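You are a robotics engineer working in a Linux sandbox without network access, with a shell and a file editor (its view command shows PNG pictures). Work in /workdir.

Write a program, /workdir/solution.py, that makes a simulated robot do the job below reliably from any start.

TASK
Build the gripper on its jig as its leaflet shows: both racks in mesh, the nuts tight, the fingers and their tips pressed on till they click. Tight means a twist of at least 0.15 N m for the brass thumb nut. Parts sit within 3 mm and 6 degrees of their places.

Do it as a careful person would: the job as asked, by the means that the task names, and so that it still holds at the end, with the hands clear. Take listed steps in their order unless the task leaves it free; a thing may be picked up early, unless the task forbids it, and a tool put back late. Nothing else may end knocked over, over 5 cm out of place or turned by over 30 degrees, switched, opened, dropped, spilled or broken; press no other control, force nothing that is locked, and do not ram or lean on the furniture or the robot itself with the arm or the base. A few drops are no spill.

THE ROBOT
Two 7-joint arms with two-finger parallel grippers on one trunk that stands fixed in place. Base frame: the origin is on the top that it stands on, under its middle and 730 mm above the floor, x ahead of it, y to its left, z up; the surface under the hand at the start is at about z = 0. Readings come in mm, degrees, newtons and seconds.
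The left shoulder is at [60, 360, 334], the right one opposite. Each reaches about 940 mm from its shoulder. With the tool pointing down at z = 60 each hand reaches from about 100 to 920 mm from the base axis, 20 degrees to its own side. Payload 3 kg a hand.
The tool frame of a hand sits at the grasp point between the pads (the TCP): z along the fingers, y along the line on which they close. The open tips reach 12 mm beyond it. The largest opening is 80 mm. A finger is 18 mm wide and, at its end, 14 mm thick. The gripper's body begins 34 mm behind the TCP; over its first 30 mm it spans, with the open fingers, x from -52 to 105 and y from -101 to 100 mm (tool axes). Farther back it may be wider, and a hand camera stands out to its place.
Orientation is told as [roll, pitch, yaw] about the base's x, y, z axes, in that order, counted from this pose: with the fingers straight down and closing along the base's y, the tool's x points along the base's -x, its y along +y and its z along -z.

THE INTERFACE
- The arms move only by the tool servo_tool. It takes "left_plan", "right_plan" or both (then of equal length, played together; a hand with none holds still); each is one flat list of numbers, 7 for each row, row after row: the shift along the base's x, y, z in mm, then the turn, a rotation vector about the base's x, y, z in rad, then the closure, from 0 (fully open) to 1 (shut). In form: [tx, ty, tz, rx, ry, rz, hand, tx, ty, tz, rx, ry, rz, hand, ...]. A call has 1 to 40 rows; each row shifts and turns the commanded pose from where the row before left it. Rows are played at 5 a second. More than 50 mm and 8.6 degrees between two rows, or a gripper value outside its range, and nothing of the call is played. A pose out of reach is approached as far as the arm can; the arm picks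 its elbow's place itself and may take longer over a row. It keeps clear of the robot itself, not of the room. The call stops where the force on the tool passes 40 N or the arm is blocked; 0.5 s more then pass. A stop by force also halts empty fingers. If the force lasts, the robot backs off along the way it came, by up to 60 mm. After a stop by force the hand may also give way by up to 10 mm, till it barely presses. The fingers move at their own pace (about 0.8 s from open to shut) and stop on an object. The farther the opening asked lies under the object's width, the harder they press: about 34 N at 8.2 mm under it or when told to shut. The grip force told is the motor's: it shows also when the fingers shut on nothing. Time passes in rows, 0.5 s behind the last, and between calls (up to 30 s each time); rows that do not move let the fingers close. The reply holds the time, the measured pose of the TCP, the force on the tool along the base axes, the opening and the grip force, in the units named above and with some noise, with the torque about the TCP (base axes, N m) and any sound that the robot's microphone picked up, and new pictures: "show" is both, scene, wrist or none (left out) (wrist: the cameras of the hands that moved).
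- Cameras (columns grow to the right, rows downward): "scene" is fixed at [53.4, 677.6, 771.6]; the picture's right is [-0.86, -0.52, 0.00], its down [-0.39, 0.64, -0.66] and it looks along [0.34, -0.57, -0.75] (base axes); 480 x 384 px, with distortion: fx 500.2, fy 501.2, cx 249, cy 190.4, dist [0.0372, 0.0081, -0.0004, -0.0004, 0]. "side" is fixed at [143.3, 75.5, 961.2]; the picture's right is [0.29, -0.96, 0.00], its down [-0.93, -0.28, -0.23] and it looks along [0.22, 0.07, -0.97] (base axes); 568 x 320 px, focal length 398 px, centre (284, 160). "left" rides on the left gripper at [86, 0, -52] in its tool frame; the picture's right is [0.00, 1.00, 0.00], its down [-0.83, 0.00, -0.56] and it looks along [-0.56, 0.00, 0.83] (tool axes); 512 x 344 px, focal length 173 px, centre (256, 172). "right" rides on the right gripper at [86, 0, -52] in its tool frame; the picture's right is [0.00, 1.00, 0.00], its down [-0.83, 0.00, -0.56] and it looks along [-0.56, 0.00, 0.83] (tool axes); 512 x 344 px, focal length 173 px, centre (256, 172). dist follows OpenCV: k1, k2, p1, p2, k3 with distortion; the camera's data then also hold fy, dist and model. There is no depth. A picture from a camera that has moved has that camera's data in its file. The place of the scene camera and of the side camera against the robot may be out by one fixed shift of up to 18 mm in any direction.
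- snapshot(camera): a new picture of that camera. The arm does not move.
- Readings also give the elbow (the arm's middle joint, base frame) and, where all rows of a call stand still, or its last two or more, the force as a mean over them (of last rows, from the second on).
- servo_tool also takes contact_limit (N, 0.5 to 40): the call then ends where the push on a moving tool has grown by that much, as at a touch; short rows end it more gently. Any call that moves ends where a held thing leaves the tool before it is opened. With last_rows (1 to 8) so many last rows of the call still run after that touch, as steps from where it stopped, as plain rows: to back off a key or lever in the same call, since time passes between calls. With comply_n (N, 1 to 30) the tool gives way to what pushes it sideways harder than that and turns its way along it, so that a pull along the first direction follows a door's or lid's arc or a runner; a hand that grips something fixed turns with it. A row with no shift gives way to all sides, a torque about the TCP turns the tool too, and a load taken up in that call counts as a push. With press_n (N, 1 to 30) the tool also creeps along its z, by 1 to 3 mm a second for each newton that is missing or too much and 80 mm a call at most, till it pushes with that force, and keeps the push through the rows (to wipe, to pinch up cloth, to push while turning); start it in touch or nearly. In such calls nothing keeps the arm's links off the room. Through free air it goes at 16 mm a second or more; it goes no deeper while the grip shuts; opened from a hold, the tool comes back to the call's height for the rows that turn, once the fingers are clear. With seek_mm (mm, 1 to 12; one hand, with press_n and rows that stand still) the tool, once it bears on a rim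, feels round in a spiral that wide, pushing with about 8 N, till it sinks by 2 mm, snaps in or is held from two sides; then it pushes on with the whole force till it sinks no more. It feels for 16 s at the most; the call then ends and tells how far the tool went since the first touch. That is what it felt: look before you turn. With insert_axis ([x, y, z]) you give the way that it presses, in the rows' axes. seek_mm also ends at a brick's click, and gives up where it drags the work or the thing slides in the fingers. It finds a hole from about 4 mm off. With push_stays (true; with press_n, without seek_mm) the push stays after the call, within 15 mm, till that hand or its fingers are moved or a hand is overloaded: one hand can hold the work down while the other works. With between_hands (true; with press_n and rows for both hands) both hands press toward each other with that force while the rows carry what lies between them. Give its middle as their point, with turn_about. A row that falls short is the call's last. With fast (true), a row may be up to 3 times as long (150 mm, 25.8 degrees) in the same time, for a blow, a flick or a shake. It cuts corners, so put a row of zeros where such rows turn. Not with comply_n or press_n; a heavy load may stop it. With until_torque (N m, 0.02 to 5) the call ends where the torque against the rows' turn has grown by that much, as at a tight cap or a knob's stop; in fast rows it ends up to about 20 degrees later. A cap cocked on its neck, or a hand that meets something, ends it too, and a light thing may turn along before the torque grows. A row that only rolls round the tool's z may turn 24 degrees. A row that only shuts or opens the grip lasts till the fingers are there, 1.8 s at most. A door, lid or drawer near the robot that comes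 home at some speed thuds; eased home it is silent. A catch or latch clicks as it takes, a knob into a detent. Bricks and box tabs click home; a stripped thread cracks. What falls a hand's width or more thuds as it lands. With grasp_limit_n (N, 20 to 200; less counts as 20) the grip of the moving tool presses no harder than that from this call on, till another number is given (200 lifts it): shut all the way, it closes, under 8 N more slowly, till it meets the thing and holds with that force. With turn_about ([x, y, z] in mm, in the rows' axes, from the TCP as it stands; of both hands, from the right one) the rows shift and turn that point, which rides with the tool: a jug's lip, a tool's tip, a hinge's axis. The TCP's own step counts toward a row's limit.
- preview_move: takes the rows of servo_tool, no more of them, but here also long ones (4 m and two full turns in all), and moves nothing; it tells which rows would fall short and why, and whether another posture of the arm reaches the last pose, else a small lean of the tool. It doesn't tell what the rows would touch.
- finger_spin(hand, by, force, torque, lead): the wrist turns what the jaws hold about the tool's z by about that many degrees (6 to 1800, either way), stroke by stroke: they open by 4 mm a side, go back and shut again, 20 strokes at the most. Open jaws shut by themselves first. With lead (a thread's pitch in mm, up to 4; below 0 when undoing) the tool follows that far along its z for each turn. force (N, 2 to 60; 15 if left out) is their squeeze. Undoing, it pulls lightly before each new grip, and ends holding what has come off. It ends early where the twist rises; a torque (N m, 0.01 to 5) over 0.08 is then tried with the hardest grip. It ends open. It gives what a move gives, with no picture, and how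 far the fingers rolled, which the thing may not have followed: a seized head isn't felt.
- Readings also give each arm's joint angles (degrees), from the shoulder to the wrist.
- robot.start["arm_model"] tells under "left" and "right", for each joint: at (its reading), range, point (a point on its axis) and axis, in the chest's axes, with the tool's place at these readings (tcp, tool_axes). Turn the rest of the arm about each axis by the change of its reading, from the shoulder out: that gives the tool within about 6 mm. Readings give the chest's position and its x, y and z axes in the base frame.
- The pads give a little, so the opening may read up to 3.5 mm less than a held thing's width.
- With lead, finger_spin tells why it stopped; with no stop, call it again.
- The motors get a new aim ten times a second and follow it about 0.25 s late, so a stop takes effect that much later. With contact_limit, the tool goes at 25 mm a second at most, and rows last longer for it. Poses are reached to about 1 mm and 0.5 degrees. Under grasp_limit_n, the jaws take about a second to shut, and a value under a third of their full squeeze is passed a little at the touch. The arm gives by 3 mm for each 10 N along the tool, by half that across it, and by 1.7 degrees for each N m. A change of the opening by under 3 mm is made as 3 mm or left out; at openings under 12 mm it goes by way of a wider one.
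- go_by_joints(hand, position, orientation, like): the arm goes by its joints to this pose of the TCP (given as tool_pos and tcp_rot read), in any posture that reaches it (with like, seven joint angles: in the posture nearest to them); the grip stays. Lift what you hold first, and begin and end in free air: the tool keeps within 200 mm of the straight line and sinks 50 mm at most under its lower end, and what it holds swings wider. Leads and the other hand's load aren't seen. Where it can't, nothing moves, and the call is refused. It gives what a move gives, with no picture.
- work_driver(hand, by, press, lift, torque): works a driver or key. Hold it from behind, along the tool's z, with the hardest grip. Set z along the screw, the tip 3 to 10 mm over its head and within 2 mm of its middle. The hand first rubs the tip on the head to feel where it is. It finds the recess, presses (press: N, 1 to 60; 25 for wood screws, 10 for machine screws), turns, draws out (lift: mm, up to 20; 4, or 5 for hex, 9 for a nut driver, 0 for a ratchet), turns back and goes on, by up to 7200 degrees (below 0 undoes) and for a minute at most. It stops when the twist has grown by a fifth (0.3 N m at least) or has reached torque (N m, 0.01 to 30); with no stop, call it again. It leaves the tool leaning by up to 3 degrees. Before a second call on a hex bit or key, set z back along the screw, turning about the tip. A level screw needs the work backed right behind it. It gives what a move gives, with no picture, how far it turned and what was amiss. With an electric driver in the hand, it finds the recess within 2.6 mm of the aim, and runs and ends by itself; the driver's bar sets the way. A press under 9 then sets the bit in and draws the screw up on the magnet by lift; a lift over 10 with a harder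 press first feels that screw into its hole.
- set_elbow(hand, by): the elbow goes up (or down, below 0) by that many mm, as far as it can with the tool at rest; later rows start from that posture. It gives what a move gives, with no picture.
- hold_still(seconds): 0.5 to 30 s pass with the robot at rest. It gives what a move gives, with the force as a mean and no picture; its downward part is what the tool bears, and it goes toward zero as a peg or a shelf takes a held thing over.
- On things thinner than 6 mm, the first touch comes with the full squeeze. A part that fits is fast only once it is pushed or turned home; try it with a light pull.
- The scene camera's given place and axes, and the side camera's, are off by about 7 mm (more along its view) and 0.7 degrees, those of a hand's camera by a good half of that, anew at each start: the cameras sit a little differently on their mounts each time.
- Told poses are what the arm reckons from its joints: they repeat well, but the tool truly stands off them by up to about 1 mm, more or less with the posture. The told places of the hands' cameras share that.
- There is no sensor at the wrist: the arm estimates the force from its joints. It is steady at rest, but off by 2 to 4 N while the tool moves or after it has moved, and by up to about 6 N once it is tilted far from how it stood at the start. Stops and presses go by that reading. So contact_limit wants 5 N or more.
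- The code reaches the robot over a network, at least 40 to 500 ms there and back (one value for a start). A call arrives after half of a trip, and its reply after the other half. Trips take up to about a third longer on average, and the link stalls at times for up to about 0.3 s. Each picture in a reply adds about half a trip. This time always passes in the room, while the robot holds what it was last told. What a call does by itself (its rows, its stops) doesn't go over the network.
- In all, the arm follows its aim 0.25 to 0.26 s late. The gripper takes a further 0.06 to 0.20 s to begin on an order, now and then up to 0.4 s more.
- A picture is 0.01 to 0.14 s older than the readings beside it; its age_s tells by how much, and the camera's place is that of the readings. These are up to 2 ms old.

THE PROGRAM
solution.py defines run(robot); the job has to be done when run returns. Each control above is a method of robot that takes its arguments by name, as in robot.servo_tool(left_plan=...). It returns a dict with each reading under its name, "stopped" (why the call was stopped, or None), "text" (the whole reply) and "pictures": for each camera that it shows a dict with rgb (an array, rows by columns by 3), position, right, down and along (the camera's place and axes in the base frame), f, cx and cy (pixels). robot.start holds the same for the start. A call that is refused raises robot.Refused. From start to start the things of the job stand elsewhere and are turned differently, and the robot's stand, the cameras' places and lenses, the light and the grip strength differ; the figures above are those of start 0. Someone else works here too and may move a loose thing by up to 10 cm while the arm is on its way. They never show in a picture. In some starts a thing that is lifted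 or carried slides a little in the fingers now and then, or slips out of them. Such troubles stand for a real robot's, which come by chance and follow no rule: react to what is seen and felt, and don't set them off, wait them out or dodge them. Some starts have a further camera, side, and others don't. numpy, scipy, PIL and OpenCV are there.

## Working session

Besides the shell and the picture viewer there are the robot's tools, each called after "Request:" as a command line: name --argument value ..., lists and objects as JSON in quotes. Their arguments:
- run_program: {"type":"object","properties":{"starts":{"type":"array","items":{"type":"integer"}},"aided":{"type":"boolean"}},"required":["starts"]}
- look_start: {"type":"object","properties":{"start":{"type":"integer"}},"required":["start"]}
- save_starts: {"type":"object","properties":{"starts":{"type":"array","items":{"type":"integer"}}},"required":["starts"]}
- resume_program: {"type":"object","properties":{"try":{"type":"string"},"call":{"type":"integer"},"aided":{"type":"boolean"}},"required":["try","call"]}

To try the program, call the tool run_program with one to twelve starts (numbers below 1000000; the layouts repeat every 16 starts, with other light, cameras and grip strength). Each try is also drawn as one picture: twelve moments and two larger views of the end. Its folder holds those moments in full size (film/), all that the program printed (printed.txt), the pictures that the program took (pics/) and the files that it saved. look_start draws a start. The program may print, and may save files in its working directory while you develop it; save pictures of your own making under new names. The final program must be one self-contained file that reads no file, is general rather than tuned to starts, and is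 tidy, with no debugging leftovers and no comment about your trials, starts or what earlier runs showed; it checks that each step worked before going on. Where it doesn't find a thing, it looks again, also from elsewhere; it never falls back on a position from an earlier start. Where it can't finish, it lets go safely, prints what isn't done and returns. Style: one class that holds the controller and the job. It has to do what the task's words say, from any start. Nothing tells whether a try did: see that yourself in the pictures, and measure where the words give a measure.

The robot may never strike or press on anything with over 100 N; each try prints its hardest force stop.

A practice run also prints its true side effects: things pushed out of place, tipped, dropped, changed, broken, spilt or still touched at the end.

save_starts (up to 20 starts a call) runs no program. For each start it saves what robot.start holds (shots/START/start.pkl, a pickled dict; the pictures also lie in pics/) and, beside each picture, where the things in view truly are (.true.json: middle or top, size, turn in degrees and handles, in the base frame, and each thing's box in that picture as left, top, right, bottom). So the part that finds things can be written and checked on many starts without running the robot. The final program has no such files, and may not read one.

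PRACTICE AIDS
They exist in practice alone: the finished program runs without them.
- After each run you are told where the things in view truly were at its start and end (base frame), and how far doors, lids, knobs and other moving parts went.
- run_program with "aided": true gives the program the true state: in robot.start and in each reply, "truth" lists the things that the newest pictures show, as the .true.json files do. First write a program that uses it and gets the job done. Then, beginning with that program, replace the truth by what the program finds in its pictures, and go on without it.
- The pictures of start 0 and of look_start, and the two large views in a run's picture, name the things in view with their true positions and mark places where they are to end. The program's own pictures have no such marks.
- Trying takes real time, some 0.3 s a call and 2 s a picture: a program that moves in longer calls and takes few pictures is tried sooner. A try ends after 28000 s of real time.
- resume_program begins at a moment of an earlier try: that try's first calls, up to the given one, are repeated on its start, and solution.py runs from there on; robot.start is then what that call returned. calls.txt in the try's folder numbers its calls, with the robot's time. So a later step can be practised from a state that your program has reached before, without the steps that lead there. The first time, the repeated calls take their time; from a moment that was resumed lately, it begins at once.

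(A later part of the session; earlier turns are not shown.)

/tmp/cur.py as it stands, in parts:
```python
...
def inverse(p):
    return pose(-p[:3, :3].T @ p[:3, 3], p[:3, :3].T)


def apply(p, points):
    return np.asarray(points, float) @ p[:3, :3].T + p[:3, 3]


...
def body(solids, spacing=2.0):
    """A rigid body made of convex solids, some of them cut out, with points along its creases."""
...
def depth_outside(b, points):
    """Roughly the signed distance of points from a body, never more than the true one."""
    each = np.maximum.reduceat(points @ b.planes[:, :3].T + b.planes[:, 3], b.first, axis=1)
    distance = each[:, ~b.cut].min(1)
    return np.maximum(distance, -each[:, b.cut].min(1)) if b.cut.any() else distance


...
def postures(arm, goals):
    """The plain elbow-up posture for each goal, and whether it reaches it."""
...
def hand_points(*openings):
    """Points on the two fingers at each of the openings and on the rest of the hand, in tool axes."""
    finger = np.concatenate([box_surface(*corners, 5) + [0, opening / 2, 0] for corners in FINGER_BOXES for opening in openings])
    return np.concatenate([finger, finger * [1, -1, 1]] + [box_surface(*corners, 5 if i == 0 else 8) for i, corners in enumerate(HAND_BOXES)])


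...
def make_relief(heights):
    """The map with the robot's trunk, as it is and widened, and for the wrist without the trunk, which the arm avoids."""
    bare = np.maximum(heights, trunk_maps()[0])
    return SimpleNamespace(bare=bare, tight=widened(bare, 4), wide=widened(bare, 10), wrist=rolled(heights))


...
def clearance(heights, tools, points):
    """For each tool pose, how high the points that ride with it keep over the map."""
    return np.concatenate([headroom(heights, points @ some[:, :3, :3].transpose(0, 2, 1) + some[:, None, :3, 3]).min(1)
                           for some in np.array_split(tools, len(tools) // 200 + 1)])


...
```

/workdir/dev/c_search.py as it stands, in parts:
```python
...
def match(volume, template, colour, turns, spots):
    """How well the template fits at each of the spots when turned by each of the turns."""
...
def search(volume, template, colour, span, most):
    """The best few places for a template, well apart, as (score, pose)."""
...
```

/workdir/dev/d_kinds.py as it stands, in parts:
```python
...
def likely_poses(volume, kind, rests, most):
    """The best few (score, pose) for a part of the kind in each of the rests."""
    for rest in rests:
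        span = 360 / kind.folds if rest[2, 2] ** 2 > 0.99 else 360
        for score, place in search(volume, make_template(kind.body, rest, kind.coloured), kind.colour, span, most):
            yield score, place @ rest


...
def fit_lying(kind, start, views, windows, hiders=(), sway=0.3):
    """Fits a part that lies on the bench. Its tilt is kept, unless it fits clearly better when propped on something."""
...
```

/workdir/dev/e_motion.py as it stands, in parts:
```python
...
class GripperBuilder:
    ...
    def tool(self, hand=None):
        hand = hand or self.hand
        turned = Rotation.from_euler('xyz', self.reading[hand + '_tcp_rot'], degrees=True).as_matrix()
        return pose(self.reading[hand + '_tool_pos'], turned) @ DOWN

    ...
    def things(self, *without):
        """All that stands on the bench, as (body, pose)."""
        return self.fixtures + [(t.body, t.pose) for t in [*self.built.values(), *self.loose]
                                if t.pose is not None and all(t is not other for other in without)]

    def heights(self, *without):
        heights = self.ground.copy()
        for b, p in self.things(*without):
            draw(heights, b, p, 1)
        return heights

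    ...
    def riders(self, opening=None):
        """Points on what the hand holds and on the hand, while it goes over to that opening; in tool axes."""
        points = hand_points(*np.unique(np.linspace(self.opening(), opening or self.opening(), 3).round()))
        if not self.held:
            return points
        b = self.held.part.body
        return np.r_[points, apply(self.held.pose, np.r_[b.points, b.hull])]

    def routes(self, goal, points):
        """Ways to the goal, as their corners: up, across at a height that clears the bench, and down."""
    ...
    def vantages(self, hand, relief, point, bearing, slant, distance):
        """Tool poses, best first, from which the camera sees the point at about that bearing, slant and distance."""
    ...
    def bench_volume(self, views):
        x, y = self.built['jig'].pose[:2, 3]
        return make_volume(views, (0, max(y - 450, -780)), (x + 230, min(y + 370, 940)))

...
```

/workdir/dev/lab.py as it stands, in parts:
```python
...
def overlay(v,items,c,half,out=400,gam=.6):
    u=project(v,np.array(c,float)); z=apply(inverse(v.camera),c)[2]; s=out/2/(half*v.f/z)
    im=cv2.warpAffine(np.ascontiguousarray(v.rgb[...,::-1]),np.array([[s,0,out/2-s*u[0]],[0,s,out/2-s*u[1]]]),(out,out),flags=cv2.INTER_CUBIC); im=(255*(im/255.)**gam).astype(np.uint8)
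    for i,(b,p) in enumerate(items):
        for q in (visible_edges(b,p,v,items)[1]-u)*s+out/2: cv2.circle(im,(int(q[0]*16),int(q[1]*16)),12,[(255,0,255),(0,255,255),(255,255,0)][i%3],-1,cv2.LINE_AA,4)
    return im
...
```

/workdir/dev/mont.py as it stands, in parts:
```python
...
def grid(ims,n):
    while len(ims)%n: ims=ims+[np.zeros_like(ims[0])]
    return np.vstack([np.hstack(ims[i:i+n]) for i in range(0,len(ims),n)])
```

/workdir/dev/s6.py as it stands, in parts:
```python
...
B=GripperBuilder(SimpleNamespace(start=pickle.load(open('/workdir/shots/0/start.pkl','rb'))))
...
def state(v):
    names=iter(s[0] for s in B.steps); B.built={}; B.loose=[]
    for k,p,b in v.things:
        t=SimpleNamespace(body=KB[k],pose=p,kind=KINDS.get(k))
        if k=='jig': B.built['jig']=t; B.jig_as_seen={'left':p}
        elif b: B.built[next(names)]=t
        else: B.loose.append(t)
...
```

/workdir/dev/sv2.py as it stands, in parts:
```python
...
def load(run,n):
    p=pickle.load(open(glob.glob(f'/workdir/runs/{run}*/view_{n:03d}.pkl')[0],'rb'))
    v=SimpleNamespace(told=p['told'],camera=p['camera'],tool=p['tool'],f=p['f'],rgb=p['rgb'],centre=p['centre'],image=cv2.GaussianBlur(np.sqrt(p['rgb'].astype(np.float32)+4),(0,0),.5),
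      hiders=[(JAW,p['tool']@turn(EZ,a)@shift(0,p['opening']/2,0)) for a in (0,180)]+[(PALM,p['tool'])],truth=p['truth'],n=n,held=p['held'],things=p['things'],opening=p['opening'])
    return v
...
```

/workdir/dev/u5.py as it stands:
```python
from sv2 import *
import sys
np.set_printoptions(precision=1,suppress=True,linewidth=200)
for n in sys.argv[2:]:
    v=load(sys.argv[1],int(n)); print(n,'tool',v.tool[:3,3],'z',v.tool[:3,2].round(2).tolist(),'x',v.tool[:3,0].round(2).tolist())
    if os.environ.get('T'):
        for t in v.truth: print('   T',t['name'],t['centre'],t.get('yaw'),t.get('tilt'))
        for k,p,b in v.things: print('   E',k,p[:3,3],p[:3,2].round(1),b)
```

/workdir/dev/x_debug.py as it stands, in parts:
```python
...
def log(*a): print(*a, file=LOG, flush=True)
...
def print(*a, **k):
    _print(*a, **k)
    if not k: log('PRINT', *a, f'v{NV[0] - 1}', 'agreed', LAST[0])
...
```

```bash
cd /workdir/dev; cat > s8.py <<'EOF'
# s8.py RUN VIEW : builder state at a view, offline (helper)
from s6 import *
def full_state(run,n):
    v=load(run,n); state(v)
    p=pickle.load(open(glob.glob(f'/workdir/runs/{run}*/view_{n:03d}.pkl')[0],'rb'))
    B.hand=p['hand']; B.aim=v.tool; B.ground[:]=0
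    j=postures(B.arms[B.hand],v.tool[None])[0][0]
    B.reading=dict(B.reading); B.reading[B.hand+'_joint angles']=np.degrees(j); B.reading[B.hand+'_gripper_width']=p['opening']
    return v
def show(p): return f"{p[:3,3]} z{p[:3,2].round(2).tolist()} x{p[:3,0].round(2).tolist()}"
if __name__=='__main__':
    v=full_state('038_start72',131); relief=make_relief(B.heights())
    middle=apply(B.built['jig'].pose,(0,0,100)); print(B.hand)
    for t in B.vantages(B.hand,relief,middle,180,45,150)[:2]:
        print('vantage',show(t))
        for c in B.routes(t,B.riders(80)):
            for p in c: print('   ',show(p),clearance(relief.bare,p[None],hand_points(80)))
            break
EOF
python s8.py
```

```text
left
vantage [380.5 109.8 154.3] z[0.0, 0.0, -1.0] x[-0.94, -0.34, 0.0]
    [436.2 125.7 204.3] z[0.01, -0.0, -1.0] x[-1.0, -0.0, -0.01] [83.6]
    [428.2 123.4 200.2] z[0.01, -0.0, -1.0] x[-1.0, -0.05, -0.01] [79.2]
    [404.3 116.6 187.8] z[0.01, -0.0, -1.0] x[-0.98, -0.2, -0.0] [22.2]
    [380.5 109.8 154.3] z[-0.0, -0.0, -1.0] x[-0.94, -0.34, -0.0] [33.3]
    [380.5 109.8 154.3] z[0.0, 0.0, -1.0] x[-0.94, -0.34, 0.0] [33.3]
vantage [398.2  80.6 186.7] z[0.34, -0.0, -0.94] x[-0.94, 0.0, -0.34]
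    [436.2 125.7 204.3] z[0.01, -0.0, -1.0] x[-1.0, -0.0, -0.01] [83.6]
    [426.7 114.4 199.9] z[0.11, 0.04, -0.99] x[-0.99, -0.02, -0.11] [64.]
    [412.4  97.5 193.3] z[0.24, 0.05, -0.97] x[-0.97, -0.01, -0.25] [29.4]
    [398.2  80.6 186.7] z[0.34, -0.0, -0.94] x[-0.94, 0.0, -0.34] [64.6]
    [398.2  80.6 186.7] z[0.34, -0.0, -0.94] x[-0.94, 0.0, -0.34] [64.6]
```

```bash
cd /workdir/dev; sed -n 1326,1346p ../runs/038_start77/calls.txt; sed -n 655,676p ../runs/038_start77/log.txt | cut -c1-220; ls ../runs/038_start77/pics | sed -n 230,246p; K=finger,rack python sv2.py 038_start77 118:0 119:0 119:60:0; python u5.py 038_start77 116 117 118 119
```

```text
1326 1592.7 s servo_tool
1327 1594.0 s servo_tool
1328 1595.3 s servo_tool
1329 1597.6 s servo_tool
1330 1598.8 s servo_tool
1331 1600.5 s servo_tool
1332 1603.1 s servo_tool
1333 1605.3 s servo_tool
1334 1607.0 s servo_tool
1335 1607.2 s snapshot
1336 1608.6 s preview_move
1337 1609.5 s preview_move
1338 1609.7 s preview_move
1339 1609.9 s preview_move
1340 1610.1 s preview_move
1341 1610.3 s preview_move
1342 1611.6 s servo_tool
1343 1615.0 s servo_tool
1344 1616.7 s servo_tool
1345 1616.9 s preview_move
1346 1617.7 s preview_move
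    sink (18, 3) False at [-0.8  1.2 17.1 -0.1  0.  -0.1]
  held v110 [ 0.1 -0.2  0.2  0.1  0.  -0.1] 0.68 0.33 est-true [ 0.5  1.4 -1.5] yaw -89.9/90.0 tilt 0.9/1
  assembly [ 0.7 -0.2  0.5 -0.1 -0.4 -0. ] seat [-0.1  0.1  0.  -0.1 -0.1  0.1] 0.64
    sink (10, 1.2) False at [-0.5 -0.4 10.2 -0.1  0.1 -0.1]
    sink (3, 2.5) False at [-0.3  0.1  2.8 -0.1  0.1 -0.1]
    sink (-3.5, 1.2) True at [-0.9  0.8  1.8  0.   0.1 -0.1]
   #1273 28 z 113.9 F [-6.9, -8.8, 28.5] w 18.0 | heard: snap
    push (28,) at [-2.3  1.   0.1  0.5  0.4 -0.4]
  assembly [ 0.2 -0.1  0.4  0.1 -0.6 -0.1] seat [ 0.9  1.3  0.  -0.1 -3.8  0. ] 0.0
  confirm True v111 [ 0.2 -0.1  0.1 -0.8 -0.2  0. ] 0.73 est-true [-0.4  1.4 -2.5] yaw -89.9/90.0 tilt 3.4/3
DONE first finger #1276 t=1511.6 cpu=271
  refit finger v113 [ 1.8 -0.7 -0.5  0.  -0.  -0.2] 0.81 est-true [-0.2 -0.6 -1.5] yaw 79.4/-100.0 tilt 101.9/103
  take True 1  lean 34.0 w 17.1 spot [array([375.,  62.])] #1293
  set_down [358.  46.  65.] #1299
  refit finger v115 [-0.9  1.2 -1.3  0.  -0.  -1.1] 0.81 est-true [-0.1  0.1 -1.3] yaw -1.1/180.0 tilt 0.0/0
  take True 1  lean 0.0 w 18.0 spot [] #1315
  held v117 [-0.5  0.6 -0.4 -0.  -0.1  0. ] 0.77 0.45 est-true [ 0.3 -0.7 -0.9] yaw 90.0/-90.0 tilt 0.8/1
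  assembly [ 0.8 -0.5  0.8  0.  -0.4  0.1] seat [-0.  11.4 -0.  -0.  -1.3 -0. ] 0.62
    sink (18, 3) False at [-0.6 -0.5 18.2 -0.2 -0.1  0.4]
  held v118 [-0.3  0.1 -0.2  0.2 -0.1 -0.1] 0.78 0.55 est-true [ 0.2 -0.3 -0.8] yaw 90.6/-89.0 tilt 2.0/2
  assembly [ 0.7 -0.3  0.9  0.1 -0.4  0.1] seat [ 0.   0.1  0.   0.  -0.2  0. ] 0.55
    sink (10, 1.2) False at [-0.1  0.2  9.2 -0.2 -0.1 -0. ]
1647_left.png
1651_left.json
1651_left.png
1654_left.json
1654_left.png
1657_left.json
1657_left.png
165_right.json
165_right.png
1660_left.json
1660_left.png
1663_left.json
1663_left.png
1666_left.json
1666_left.png
1669_left.json
1669_left.png
116 tool [376.5 304.5 194.1] z [0.01, 0.01, -1.0] x [-0.0, -1.0, -0.01]
117 tool [396.9 254.5 159.7] z [0.01, 0.01, -1.0] x [-0.0, -1.0, -0.01]
118 tool [395.8 265.7 145.8] z [0.03, 0.01, -1.0] x [0.01, -1.0, -0.01]
119 tool [395.7 266.3 141.8] z [0.03, 0.0, -1.0] x [0.0, -1.0, -0.0]
```

View /workdir/v/a.png

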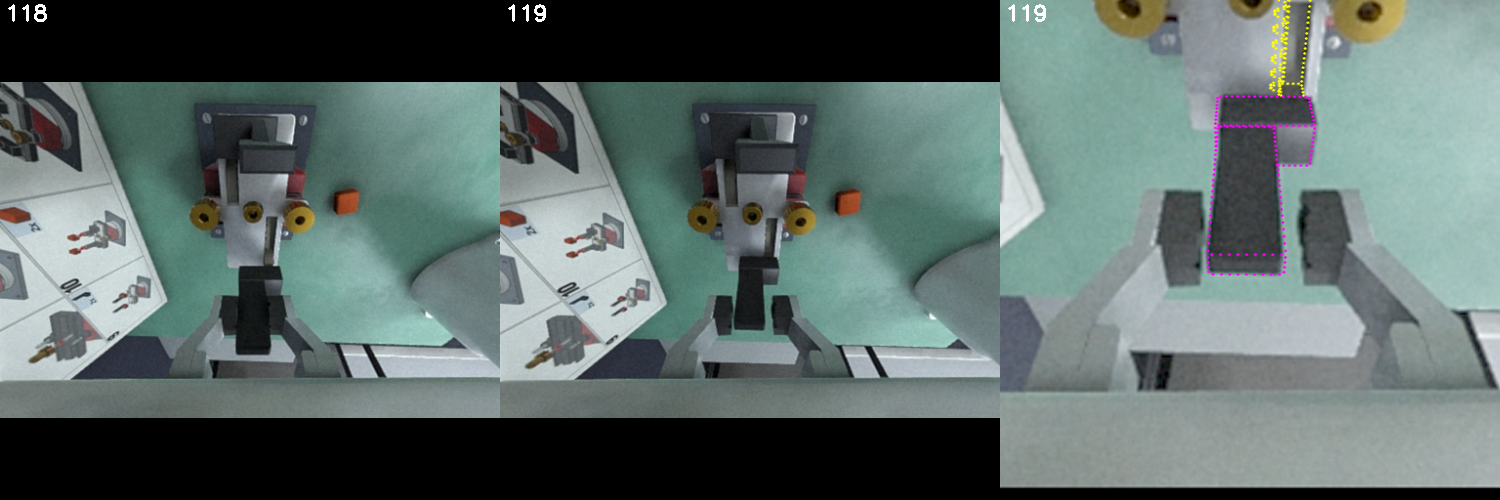

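```bash
cd /workdir/dev; cat > w11.py <<'EOF'
from sv2 import *
import re
for d in sorted(glob.glob('/workdir/runs/03[78]*')):
    L=open(d+'/log.txt').read().split('\n'); run=os.path.basename(d); out=[]
    for i,l in enumerate(L):
        m=re.match(r'\s+#\d+ (28|30) z ([\d.]+).*snap',l)
        if m:
            prev=[x for x in L[:i] if x.startswith('  held')][-1]; n=int(re.search(r'v(\d+)',prev).group(1))
            out.append(round(load(run,n+1).tool[2,3]-float(m.group(2)),1))
    print(run,[float(o) for o in out])
EOF
python w11.py
```

```text
037_start61 [17.3, 14.5, 18.3, 21.4]
037_start63 [20.5, 15.3, 19.5, 21.8]
037_start66 [20.0, 20.9, 21.7, 19.0]
037_start67 [16.8, 16.9, 18.0, 21.0]
037_start68 [19.4]
037_start69 [17.0, 20.7, 21.8, 23.6]
037_start70 [19.3, 18.3, 22.3]
037_start71 [19.3, 17.2, 20.0, 24.1]
038_start68 [20.5, 19.2, 23.7, 19.3]
038_start72 [18.4, 17.7, 21.7, 20.5]
038_start73 [15.0, 13.4, 17.7, 24.6]
038_start74 [17.0, 14.1, 20.5, 21.0]
038_start75 [21.6, 19.1, 21.2, 19.8]
038_start76 [18.3, 17.5, 21.3, 19.4]
038_start77 [15.7, 14.2, 20.5, 21.7]
038_start78 [17.1, 17.5, 21.4, 16.4]
038_start79 []
038_start80 []
```

```bash
cd /workdir; grep -rhoE ".{0,200}the commanded.{0,200}" runs/*/printed.txt runs/*/log.txt 2>/dev/null | cut -c1-420 | sort | uniq -c | sort -rn | head -8; grep -n -B8 -A8 "#905 " runs/038_start76/log.txt | cut -c1-330
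```

```text
      2 [413.9, 89.3, 93.1] [-0.8, 1.0, 0.2] 11.2 stopped in row 5 (left hand): the force on the tool changed by as much as was asked; the commanded p [('brass pinion', [397.0, 125.0, 77.0], 0), ('toothed rack', [412.0, 110.0, 81.0], 0), ('toothed rack', [276.0, 86.0, 16.0], 0)]
      2 STOP stopped in row 3 (left hand): the arm was blocked; the commanded pose is now the measured one
      2 STOP stopped in row 2 (left hand): the arm was blocked; the commanded pose is now the measured one
      2 STOP stopped in row 2 (left hand): the arm was blocked (hand on something outside); the commanded pose is now the measured one
      1 tact_limit': 6} z 86.6 F [1.1, -0.6, 0.4] w 46.4 | left joints allow a turn about the tool's z of: [210.0, -150.0] stopped in row 9 (left hand): the force on the tool changed by as much as was asked; the commanded pose now lies on the row's line, as far along as the tool got
      1 tact_limit': 6} z 63.3 F [1.5, -1.9, 0.1] w 47.3 | left joints allow a turn about the tool's z of: [300.0, -120.0] stopped in row 5 (left hand): the force on the tool changed by as much as was asked; the commanded pose now lies on the row's line, as far along as the tool got
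      1 stopped in row 25 (left hand): the force on the tool passed its limit at 86 N (the readings are from after the stop); the commanded pose is now the measured one
      1 ints allow a turn about the tool's z of: [210.0, -150.0] the left tool went since the first touch: [-0.1, 0.0, -1.3] stopped in row 10 (left hand): it sank and bears again, or is held from two sides; the commanded pose is now the measured one
240-   #890 preview right hand would fall short: row 8, 9, 10, 11 (row 8: the arm would meet the robot's body; short by 6.0 mm and
241-   #891 preview right hand would fall short: row 7, 8, 9, 10 (row 7: the arm would meet the robot's body; short by 42.0 mm and
242-   #892 preview right hand would fall short: row 7, 8, 9, 10 (row 7: the arm would meet the robot's body; short by 9.0 mm and 
243-   #893 preview right hand would fall short: row 7, 8, 9, 10 (row 7: the arm would meet the robot's body; short by 6.0 mm and 
244-   #894 preview right hand would fall short: row 7, 8, 9, 10 (row 7: the arm would meet the robot's body; short by 6.0 mm and 
245-   #895 preview right hand would fall short: row 10 (row 10: the arm would meet the robot's body; short by 9.0 mm and 0.0 degr
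246-   #896 preview right hand would fall short: row 10 (row 10: the arm would meet the robot's body; short by 8.0 mm and 0.0 degr
247-  refit tip v124 [ 0.2  0.2 -0.6  0.  -0.  -0.2] 0.81 est-true [0.  0.5 0.3] yaw 12.1/-72.0 tilt 90.0/90
248:   #905 z 40.3 F [-1.9, -2.3, 2.0] w 31.5 | right hand out of reach, approached as far as the arm can: row 2 (row 2: the arm would meet the robot's body; short by 7.0 mm and 0.0 degrees)
249-   #906 z 41.5 F [-2.1, -2.0, 1.8] w 31.5 | right hand out of reach, approached as far as the arm can: row 1 (row 1: the arm would meet the robot's body; short by 6.0 mm and 0.0 degrees)
250-   #907 z 41.3 F [-2.0, -1.9, 1.8] w 31.5 | right hand out of reach, approached as far as the arm can: row 1 (row 1: the arm would meet the robot's body; short by 6.0 mm and 0.0 degrees)
251-   #908 z 41.4 F [-2.0, -1.9, 1.6] w 31.5 | right hand out of reach, approached as far as the arm can: row 1 (row 1: the arm would meet the robot's body; short by 6.0 mm and 0.0 degrees)
252-  take True 1  lean 15.0 w 20.4 spot [array([197., 118.])] #911
253-   #913 z 16.9 F [-2.7, -0.3, 4.4] w 20.5 | stopped in row 5: the force on the tool passed its limit at 46 N (the readings are from after the stop)
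254-PRINT Trying again: the arm was stopped on its way. v124 agreed 0.81
255-  set_down [198. 129.  47.] #922
256-  refit tip v126 [ 1.  -0.   0.3  0.  -0.  -0.2] 0.73 est-true [ 0.6  0.2 -0.2] yaw -114.1/-90.0 tilt 90.0/90
```

```bash
cd /workdir; cp solution.py /tmp/sol_keep.py; cat > solution.py <<'EOF'
def run(robot):
    def go(rows, **k):
        r = robot.servo_tool(left_plan=[float(x) for row in rows for x in row], **k)
        t = ' '.join(l for l in r['text'].split('\n') if not l.startswith(('left_', 'right_', 'chest', 'clock', 'truth', '  ', 'left joints', 'right joints')))
        print(k, r['left_tool_pos'], r['left_ft_force'], r['stopped'], '|', t[:330]); return r
    Z = [0, 0, 0, 0, 0, 0, 1]
    go([[0, 10, -28, 0, 0, 0, 1]] * 10 + [Z] * 2)
    go([[0, 0, -1.2, 0, 0, 0, 1]] * 35, contact_limit=6)
    go([Z] * 10, press_n=28, insert_axis=[0, 0, -1])
    go([Z] * 2)
    go([[0, 0, 10, 0, 0, 0, 1]] * 3 + [Z] * 2)
    go([[0, 0, -1.2, 0, 0, 0, 1]] * 35, contact_limit=6)
    go([Z] * 2)
    go([[0, 0, 10, 0, 0, 0, 1]] * 3 + [Z] * 2)
    go([[0, 0, 40, 0, 0, 0, 1]] * 6 + [Z] * 2)
    go([[30, 0, 0, 0, 0, 0, 1]] * 20 + [Z] * 2)
    go([Z] * 2)
    go([[-30, 0, 0, 0, 0, 0, 1]] * 2 + [Z] * 2)
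EOF
```

```text
(no output)
```

Request:
run_program --starts '[0]' --aided true

```text
start 0: the program ran to its end; ended at 32 s after 12 calls; force stops 2, the hardest at 108 N; side effects: none; picture: runs/039_start0/film.png
truly, at the start (base frame, mm): gear motor middle [509.0, 129.0, 32.0], turned 24.0 degrees; motor housing middle [273.0, 350.0, 18.0], turned -82.0 degrees; rack guide middle [162.0, 117.0, 7.0], turned -133.0 degrees; brass pinion middle [270.0, 248.0, 12.0], turned -47.0 degrees; slotted cover middle [482.0, 5.0, 15.0], turned -90.0 degrees; toothed rack middle [516.0, 220.0, 16.0], turned -78.0 degrees; toothed rack middle [373.0, 314.0, 16.0], turned -1.0 degrees; brass thumb nut middle [362.0, -5.0, 8.0], turned 179.0 degrees; gripper finger middle [297.0, 68.0, 6.0], turned 14.0 degrees; rubber fingertip middle [370.0, -58.0, 8.0], turned -63.0 degrees; brass thumb nut middle [314.0, -14.0, 8.0], turned 165.0 degrees; gripper finger middle [399.0, 55.0, 6.0], turned -86.0 degrees; rubber fingertip middle [300.0, 161.0, 8.0], turned -19.0 degrees; gripper leaflet middle [646.0, 175.0, 133.0], turned -90.0 degrees; idler wheel middle [487.0, -230.0, 6.0], turned -90.0 degrees
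truly, at the end (base frame, mm): gear motor middle [509.0, 129.0, 32.0], turned 24.0 degrees; motor housing middle [273.0, 350.0, 18.0], turned -82.0 degrees; rack guide middle [162.0, 117.0, 7.0], turned -133.0 degrees; brass pinion middle [270.0, 248.0, 12.0], turned -47.0 degrees; slotted cover middle [482.0, 5.0, 15.0], turned -90.0 degrees; toothed rack middle [516.0, 220.0, 16.0], turned -78.0 degrees; toothed rack middle [373.0, 314.0, 16.0], turned -1.0 degrees; brass thumb nut middle [362.0, -5.0, 8.0], turned 179.0 degrees; gripper finger middle [297.0, 68.0, 6.0], turned 14.0 degrees; rubber fingertip middle [370.0, -58.0, 8.0], turned -63.0 degrees; brass thumb nut middle [314.0, -14.0, 8.0], turned 165.0 degrees; gripper finger middle [399.0, 55.0, 6.0], turned -86.0 degrees; rubber fingertip middle [300.0, 161.0, 8.0], turned -19.0 degrees; gripper leaflet middle [646.0, 175.0, 133.0], turned -90.0 degrees; idler wheel middle [487.0, -230.0, 6.0], turned -90.0 degrees
truly, parts that move: top grey drawer unit drawer slides from 0 (shut) to 455 (open) mm: 0 at the start, 0 to 0 on the way, 0 at the end; middle grey drawer unit drawer slides from 0 (shut) to 455 (open) mm: 0 at the start, 0 to 0 on the way, 0 at the end
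{} [447.8, 576.3, 40.1] [1.2, 0.2, 0.6] None | 
{'contact_limit': 6} [447.9, 575.9, -2.2] [2.5, -2.2, 0.7] None | 
{'press_n': 28, 'insert_axis': [0, 0, -1]} [447.3, 576.6, -34.3] [-1.0, 0.1, -1.2] stopped in row 7 (left hand): the force on the tool passed its limit at 40 N (the readings are from after the stop); the commanded pose is now the measured one | stops so far: 1, the hardest at 40 N stopped in row 7 (left hand): the force on the tool passed its limit at 40 N (the readings are from after the stop); the commanded pose is now the measured one
{} [447.2, 576.5, -34.3] [-1.1, 0.2, -1.0] None | stops so far: 1, the hardest at 40 N
{} [447.4, 576.2, -3.9] [0.1, -1.4, -1.8] None | stops so far: 1, the hardest at 40 N
{'contact_limit': 6} [447.0, 576.0, -34.1] [-0.4, -0.5, 0.1] stopped in row 28 (left hand): the force on the tool changed by as much as was asked; the commanded pose now lies on the row's line, as far along as the tool got | stops so far: 1, the hardest at 40 N stopped in row 28 (left hand): the force on the tool changed by as much as was asked; the commanded pose now lies on the row's line, as far along as the tool got
{} [447.0, 576.0, -34.1] [-0.5, -0.2, -0.3] None | stops so far: 1, the hardest at 40 N
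{} [447.0, 575.8, -4.7] [-0.1, 1.5, -2.4] None | stops so far: 1, the hardest at 40 N
{} [446.8, 576.3, 235.5] [-0.5, -0.1, -1.4] None | stops so far: 1, the hardest at 40 N
{} [698.1, 575.5, 235.8] [-4.5, -1.8, 0.0] stopped in row 10 (left hand): the force on the tool passed its limit at 108 N (the readings are from after the stop); the commanded pose is now the measured one | stops so far: 2, the hardest at 108 N stopped in row 10 (left hand): the force on the tool passed its limit at 108 N (the readings are from after the stop); the commanded pose is now the measured one
{} [698.1, 575.5, 235.8] [-5.0, -2.1, -0.1] None | stops so far: 2, the hardest at 108 N
{} [637.3, 575.4, 235.9] [-0.2, -0.9, 0.2] None | stops so far: 2, the hardest at 108 N
```

```bash
cd /workdir; cat > solution.py <<'EOF'
def run(robot):
    def go(rows, **k):
        r = robot.servo_tool(left_plan=[float(x) for row in rows for x in row], **k)
        t = ' '.join(l for l in r['text'].split('\n') if not l.startswith(('left_', 'right_', 'chest', 'clock', 'truth', '  ', 'left joints', 'right joints', 'stops so')))
        print(k, r['left_tool_pos'], r['left_ft_force'], '|', t[:260]); return r
    Z = [0, 0, 0, 0, 0, 0, 1]
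    go([[0, -5, -28, 0, 0, 0, 1]] * 10 + [Z] * 2)
    go([[0, 0, -1.2, 0, 0, 0, 1]] * 28, contact_limit=6)
    go([Z] * 10, press_n=28, insert_axis=[0, 0, -1])
    go([Z] * 2)
    go([[0, 0, 10, 0, 0, 0, 1]] * 3 + [Z] * 2)
    go([[0, 0, 40, 0, 0, 0, 1]] * 12 + [Z] * 2)
    go([[0, 0, 20, 0, 0, 0, 1]] * 30 + [Z] * 2)
    go([Z] * 2)
    go([[0, 0, -30, 0, 0, 0, 1]] * 2 + [Z] * 2)
EOF
```

```text
(no output)
```

Request:
run_program --starts '[0]' --aided true

```text
start 0: the program ran to its end; ended at 24 s after 9 calls; force stops 1, the hardest at 40 N; side effects: none; picture: runs/040_start0/film.png
truly, at the start (base frame, mm): gear motor middle [509.0, 129.0, 32.0], turned 24.0 degrees; motor housing middle [273.0, 350.0, 18.0], turned -82.0 degrees; rack guide middle [162.0, 117.0, 7.0], turned -133.0 degrees; brass pinion middle [270.0, 248.0, 12.0], turned -47.0 degrees; slotted cover middle [482.0, 5.0, 15.0], turned -90.0 degrees; toothed rack middle [516.0, 220.0, 16.0], turned -78.0 degrees; toothed rack middle [373.0, 314.0, 16.0], turned -1.0 degrees; brass thumb nut middle [362.0, -5.0, 8.0], turned 179.0 degrees; gripper finger middle [297.0, 68.0, 6.0], turned 14.0 degrees; rubber fingertip middle [370.0, -58.0, 8.0], turned -63.0 degrees; brass thumb nut middle [314.0, -14.0, 8.0], turned 165.0 degrees; gripper finger middle [399.0, 55.0, 6.0], turned -86.0 degrees; rubber fingertip middle [300.0, 161.0, 8.0], turned -19.0 degrees; gripper leaflet middle [646.0, 175.0, 133.0], turned -90.0 degrees; idler wheel middle [487.0, -230.0, 6.0], turned -90.0 degrees
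truly, at the end (base frame, mm): gear motor middle [509.0, 129.0, 32.0], turned 24.0 degrees; motor housing middle [273.0, 350.0, 18.0], turned -82.0 degrees; rack guide middle [162.0, 117.0, 7.0], turned -133.0 degrees; brass pinion middle [270.0, 248.0, 12.0], turned -47.0 degrees; slotted cover middle [482.0, 5.0, 15.0], turned -90.0 degrees; toothed rack middle [516.0, 220.0, 16.0], turned -78.0 degrees; toothed rack middle [373.0, 314.0, 16.0], turned -1.0 degrees; brass thumb nut middle [362.0, -5.0, 8.0], turned 179.0 degrees; gripper finger middle [297.0, 68.0, 6.0], turned 14.0 degrees; rubber fingertip middle [370.0, -58.0, 8.0], turned -63.0 degrees; brass thumb nut middle [314.0, -14.0, 8.0], turned 165.0 degrees; gripper finger middle [399.0, 55.0, 6.0], turned -86.0 degrees; rubber fingertip middle [300.0, 161.0, 8.0], turned -19.0 degrees; gripper leaflet middle [646.0, 175.0, 133.0], turned -90.0 degrees; idler wheel middle [487.0, -230.0, 6.0], turned -90.0 degrees
truly, parts that move: top grey drawer unit drawer slides from 0 (shut) to 455 (open) mm: 0 at the start, 0 to 0 on the way, 0 at the end
{} [447.5, 426.4, 40.2] [1.6, 0.4, 0.1] | 
{'contact_limit': 6} [447.9, 426.3, 12.3] [0.1, -0.8, 0.6] | stopped in row 26 (left hand): the force on the tool changed by as much as was asked; the commanded pose now lies on the row's line, as far along as the tool got
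{'press_n': 28, 'insert_axis': [0, 0, -1]} [447.9, 426.3, 12.3] [-9.0, -2.5, 28.3] | 
{} [447.9, 426.3, 12.3] [-9.1, -2.4, 28.2] | 
{} [447.7, 426.6, 12.5] [-1.3, -1.4, -1.4] | stopped in row 2 (left hand): the force on the tool passed its limit at 40 N (the readings are from after the stop); the commanded pose is now the measured one
{} [447.4, 426.4, 492.6] [0.2, -0.4, -0.9] | 
{} [447.9, 425.9, 777.3] [-1.2, -0.2, -1.6] | left hand out of reach, approached as far as the arm can: row 15 (row 15: the arm is stretched; short by 15.0 mm and 0.0 degrees)
{} [448.0, 426.2, 777.1] [-1.3, -0.2, -1.2] | 
{} [447.5, 426.4, 717.0] [0.2, -0.4, -0.4] |
```

```bash
cd /workdir/dev; grep -n -B16 -A6 -m1 "met something over the nut" ../runs/038_start80/log.txt | cut -c1-250; sed -n 385,412p ../runs/038_start80/calls.txt | tr '\n' ';'; K=nut python sv2.py 038_start80 77:40:10 78:40:10 79:40:30 80:40:30; python u5.py 038_start80 77 78 79 80
```

```text
127-    sink (18.7, 1.2) False at [ 0.  -1.1 18.5 -0.2 -0.1 -0.2]
128-    sink (3, 2.5) False at [-0.  -0.2  2.9 -0.2 -0.1 -0.2]
129-    sink (-3.5, 1.2) True at [-0.  -0.5  1.9 -0.2 -0.1 -0.2]
130-   #367 8 3 z 88.4 F [0.2, 0.2, 0.7] w 46.0 | the right tool went since the first touch: [-0.4, -1.3, -0.2] stopped in row 10: it sank and bears again, or is held from two sides
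131-    push (8,) at [-1.4  0.4  1.5 -0.1 -0.4  0.1]
132-  assembly [ 0.1  0.1  0.7  0.4  0.  -0. ] 0.77
133-  confirm True v73 [-0.3 -0.1  0.  -0.   0.   0.3] 0.84 est-true [-0.6  1.3 -1.5] yaw 90.3/-90.0 tilt 0.5/0
134-DONE cover #370 t=566.9 cpu=38
135-  refit nut v75 [ 0.5 -0.9 -0.2 -0.   0.   0. ] 0.92 est-true [ 0.   1.4 -1.1] yaw 15.0/165.0 tilt 0.0/0
136-  take True 1  lean 0.0 w 19.0 spot [] #385
137-  held v77 [-0.2  0.6 -0.2 -0.1  0.   0.1] 0.71 0.26 est-true [-0.7  0.2 -1.2] yaw -135.0/-15.0 tilt 0.5/1
138-  assembly [ 0.1 -0.5  1.   0.3 -0.2 -0.1] 0.41
139-    sink (14.5, 3) False at [-0.4  1.  14.7 -0.2 -0.   0.1]
140-  held v78 [-0.1  0.4 -0.1 -0.1  0.   0.1] 0.74 0.32 est-true [-1.1  0.9 -1.4] yaw -135.0/-15.0 tilt 0.6/1
141-  assembly [ 0.3 -0.5  0.8  0.2 -0.3 -0.2] 0.41
142-    sink (6.5, 1.2) True at [-0.1 -0.3  7.2  0.  -0.   0.1]
143:PRINT Trying again: the fingers met something over the nut. v78 agreed 0.41
144-  refit nut v80 [-0.4  0.1 -0.8  0.  -0.   0. ] 0.79 est-true [-0.6  1.  -1.3] yaw 173.1/-67.0 tilt 0.6/0
145-   #421 z 111.2 F [-1.8, -2.2, 0.3] w 18.5 | stopped in row 5: the force on the tool passed its limit at 40 N (the readings are from after the stop)
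146-PRINT Trying again: the arm was stopped on its way. v80 agreed 0.79
147-   #422 z 140.8 F [-1.9, -1.0, 0.2] w 0.0 | stopped in row 4: the held thing left the tool
148-  lose nut [363. 175. 141.] from jig [-34.  -1.]
149-  rest tumbled nut [363. 176.  85.] [0. 0. 1.] 0.9
385 590.3 s servo_tool;386 590.5 s preview_move;387 596.7 s servo_tool;388 596.9 s snapshot;389 597.2 s preview_move;390 599.3 s servo_tool;391 599.5 s snapshot;392 601.6 s servo_tool;393 603.3 s servo_tool;394 604.3 s servo_tool;395 604.5 s snapshot;396 606.6 s servo_tool;397 607.9 s servo_tool;398 609.1 s servo_tool;399 610.4 s servo_tool;400 612.6 s servo_tool;401 614.1 s servo_tool;402 615.4 s servo_tool;403 617.0 s servo_tool;404 618.1 s servo_tool;405 621.4 s servo_tool;406 624.4 s servo_tool;407 626.1 s servo_tool;408 626.3 s preview_move;409 626.8 s preview_move;410 635.5 s servo_tool;411 636.6 s servo_tool;412 636.7 s snapshot;77 tool [364.5 175.6 129.9] z [0.0, 0.01, -1.0] x [-0.71, -0.71, -0.01]
78 tool [364.3 173.9 115.6] z [0.0, 0.01, -1.0] x [-0.71, -0.71, -0.01]
79 tool [409.5 202.4 173.2] z [0.01, 0.0, -1.0] x [-0.99, -0.14, -0.01]
80 tool [362.  175.6 137.9] z [0.01, 0.0, -1.0] x [-0.99, -0.14, -0.01]
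```

View /workdir/v/a.png

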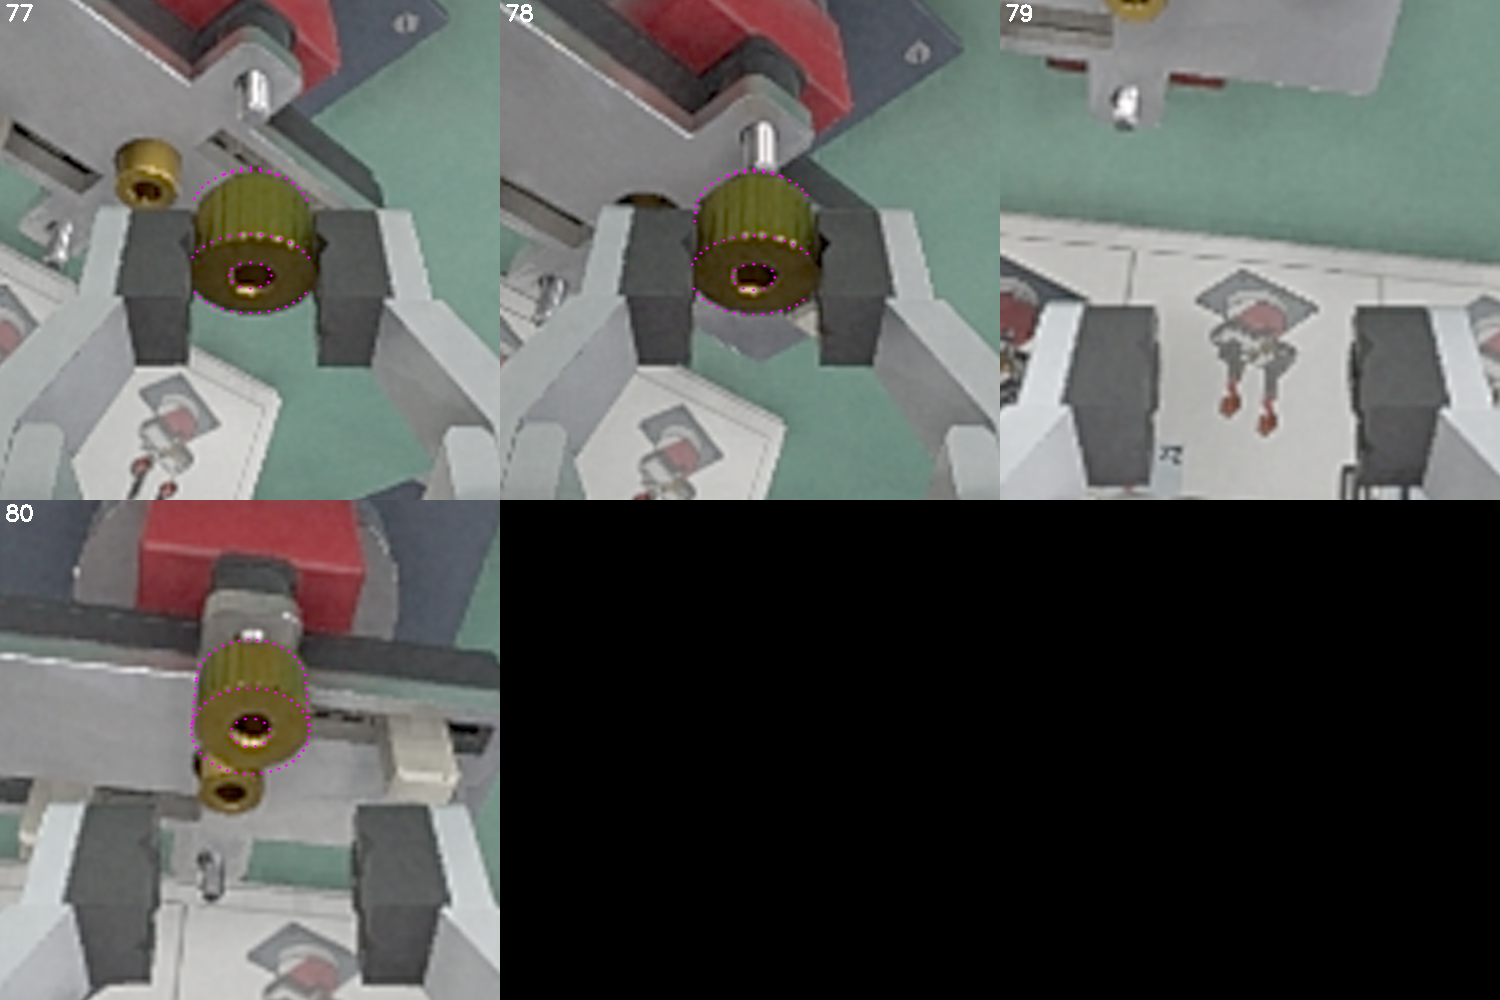

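```bash
cd /workdir/dev; T=1 python u5.py 038_start80 68 70 73 78 80 | grep -E "tool|rack |jig|cover" | grep -v guide; sed -n 100,127p ../runs/038_start80/log.txt | cut -c1-200
```

```text
68 tool [459.6  34.7  90.8] z [0.0, -0.01, -1.0] x [-0.01, -1.0, 0.01]
   T slotted cover [482.0, 5.0, 15.0] -90.0 0
   T toothed rack [383.0, 191.0, 81.0] -90.0 0
   T toothed rack [410.0, 160.0, 81.0] 90.0 0
   E jig [396.3 176.1  -1.8] [-0. -0.  1.] True
   E rack [409.  161.4  63.7] [-0. -0.  1.] True
   E rack [382.1 191.9  63.6] [ 0. -0.  1.] True
   E cover [480.7   7.1  12.1] [-0. -0.  1.] False
70 tool [375.6 203.3 163.6] z [0.01, -0.0, -1.0] x [-0.0, -1.0, 0.0]
   T slotted cover [376.0, 225.0, 153.0] -90.0 1
   T toothed rack [383.0, 191.0, 81.0] -90.0 0
   T toothed rack [410.0, 160.0, 81.0] 90.0 0
   E jig [396.3 176.1  -1.8] [-0. -0.  1.] True
   E rack [409.  161.4  63.7] [-0. -0.  1.] True
   E rack [382.1 191.9  63.6] [ 0. -0.  1.] True
73 tool [396.7 152.4 117.9] z [0.0, 0.01, -1.0] x [-0.0, -1.0, -0.01]
   T slotted cover [397.0, 174.0, 78.0] -90.0 0
   T toothed rack [384.0, 190.0, 81.0] -90.0 0
   T toothed rack [410.0, 160.0, 81.0] 90.0 0
   E jig [396.6 175.9  -2.1] [-0. -0.  1.] True
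   E rack [409.5 161.1  63.3] [-0. -0.  1.] True
   E rack [382.5 191.5  63.3] [ 0. -0.  1.] True
   E cover [396.1 174.2  74.4] [-0. -0.  1.] True
78 tool [364.3 173.9 115.6] z [0.0, 0.01, -1.0] x [-0.71, -0.71, -0.01]
   T slotted cover [397.0, 174.0, 78.0] -90.0 0
   T toothed rack [384.0, 190.0, 81.0] -90.0 0
   T toothed rack [410.0, 160.0, 81.0] 90.0 0
   E jig [396.7 175.6  -1.2] [-0. -0.  1.] True
   E rack [410.5 160.6  63.8] [-0. -0.  1.] True
   E rack [382.9 190.9  63.8] [-0. -0.  1.] True
   E cover [396.1 175.   73.8] [-0. -0.  1.] True
80 tool [362.  175.6 137.9] z [0.01, 0.0, -1.0] x [-0.99, -0.14, -0.01]
   T slotted cover [397.0, 174.0, 78.0] -90.0 0
   T toothed rack [384.0, 190.0, 81.0] -90.0 0
   T toothed rack [410.0, 160.0, 81.0] 90.0 0
   E jig [397.  175.6  -1.4] [-0. -0.  1.] True
   E rack [409.5 160.6  63.5] [ 0. -0.  1.] True
   E rack [382.9 190.8  63.6] [-0. -0.  1.] True
   E cover [396.2 175.1  73.6] [-0. -0.  1.] True
  confirm True v58 [ 0.1  0.6 -0.  -0.   0.7 -0. ] 0.77 est-true [-0.3  1.  -1.1] yaw 90.2/90.0 tilt 0.4/0
  refit rack v60 [ 0.1 -0.8 -0.6 -0.  -0.   0.5] 0.8 est-true [-1.2  1.1 -0.9] yaw -77.2/-78.0 tilt 0.0/0
  take True 1  lean 7.0 w 11.2 spot [] #310
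  held v62 [-0.1  0.6 -0.  -0.  -0.1 -0.1] 0.86 0.47 est-true [-0.6  0.4 -0.2] yaw -89.8/-90.0 tilt 0.3/0
  assembly [-0.1 -0.1 -0.   0.1 -0.3 -0.1] seat [ 0. -0.  0.  0.  0. -0.] 0.77
    sink (28.6, 3) False at [-0.3  0.6 28.   0.1  0.2 -0. ]
  held v63 [ 0.1  0.1  0.1 -0.  -0.   0. ] 0.87 0.39 est-true [-0.7  1.1 -0.8] yaw -89.9/-90.0 tilt 0.7/1
  assembly [-0.2 -0.   0.   0.  -0.2 -0.1] seat [-0.   0.   0.  -0.   0.   0.1] 0.76
    sink (20.6, 1.2) False at [ 0.1 -0.6 20.8  0.2  0.2 -0.1]
    sink (3, 2.5) False at [ 0.4  0.1  3.7  0.2  0.2 -0.1]
    sink (-3.5, 1.2) True at [ 0.1  0.2  1.   0.2  0.2 -0.1]
  assembly [-0.3 -0.   0.2  0.1 -0.1 -0.2] seat [ 0.   0.   0.  -0.   0.  -0.1] 0.77
  confirm True v64 [0.2 0.  0.  0.  0.7 0. ] 0.79 est-true [-0.7  0.8 -1.7] yaw -90.0/-90.0 tilt 0.3/0
DONE second rack #330 t=512.8 cpu=36
  assembly [-0.3  0.   0.2  0.1 -0.1 -0.2] seat [ 0.  0. -0.  0.  0. -0.] 0.0
  confirm True v65 [-0.   0.5 -0.  -0.  -0.  -0. ] 0.6 est-true [-0.8  0.3 -2. ] yaw 89.8/90.0 tilt 0.2/0
  assembly [-0.4  0.1  0.5  0.1 -0.1 -0.2] seat [-0.1 -0.  -0.   0.   0.  -0. ] 0.77
  confirm True v66 [-0.1  0.9 -0.  -0.  -0.2 -0. ] 0.69 est-true [-1.1  1.4 -1.3] yaw 90.1/90.0 tilt 0.5/0
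  assembly [-0.4  0.   0.5  0.  -0.2 -0.2] seat [ 0. -0. -0.  0.  0. -0.] 0.78
  confirm True v67 [ 0.2  0.   0.   0.   0.9 -0. ] 0.77 est-true [-0.8  0.9 -1.4] yaw -90.0/-90.0 tilt 0.5/0
  refit cover v69 [ 0.8 -1.9 -0.7 -0.   0.   0.5] 0.9 est-true [-0.5  0.2 -0.6] yaw 90.0/-90.0 tilt 0.0/0
  take True 1  lean 0.0 w 46.0 spot [] #349
  held v71 [ 0.2  0.4  0.3  0.1 -0.  -0.2] 0.89 0.32 est-true [ 0.1  0.4 -1.2] yaw 90.1/-90.0 tilt 0.5/1
  assembly [ 0.  -0.2  0.   0.2 -0.1 -0.1] 0.78
    sink (26.7, 3) False at [-1.3  0.8 26.5 -0.   0.3 -0.3]
  held v72 [-0.1  0.  -0.1 -0.   0.   0. ] 0.89 0.37 est-true [-0.2 -0.1 -0.4] yaw 89.6/-90.0 tilt 0.1/0
  assembly [-0.1 -0.2  0.1  0.1 -0.  -0.1] 0.78
    sink (18.7, 1.2) False at [ 0.  -1.1 18.5 -0.2 -0.1 -0.2]
```

```bash
cd /workdir/dev; cat > w12.py <<'EOF'
from s8 import *
from lab import overlay, grid
run='038_start79'
for a,b in ((22,26),(31,39),(44,52),(57,65)):
    vs=[load(run,n) for n in range(a,b)]; v=full_state(run,b-1); kind=KINDS['motor']
    V=B.bench_volume(vs); print(a,b,[t['centre'] for v in vs for t in v.truth if 'motor' in t['name'] and 'hous' not in t['name']][:1])
    for score,p in likely_poses(V,kind,kind.rests,5):
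        q,ag=fit_lying(kind,p,vs,(2.5,2,1.5),sway=1); c=apply(q,kind.body.middle)
        if np.linalg.norm(c[:2]-[234,12])<40:
            pts=apply(q,kind.body.points)
            print('  ',round(score,2),round(ag,2),c,q[:3,2].round(2).tolist(),[round(np.mean(depth_outside(bb,apply(inverse(qq),pts))<3),2) for bb,qq in B.things() if np.linalg.norm(qq[:2,3]-c[:2])<70])
vs=[load(run,n) for n in range(31,39)]
cv2.imwrite('../v/a.png',grid([overlay(v,[],np.array([234,12,12.]),60,330) for v in vs[2:]],3))
EOF
python w12.py
```

```text
22 26 [[234.0, 12.0, 12.0]]
   0.53 0.16 [237.7   4.3  12.1] [0.96, -0.27, -0.0] [np.float64(0.07)]
31 39 [[234.0, 12.0, 12.0]]
   0.25 0.21 [231.5  13.   31.5] [-0.0, -0.0, 1.0] [np.float64(0.01)]
44 52 [[234.0, 12.0, 12.0]]
   0.41 0.31 [232.3  13.6  31.6] [0.0, -0.0, 1.0] [np.float64(0.01)]
57 65 [[234.0, 12.0, 12.0]]
```

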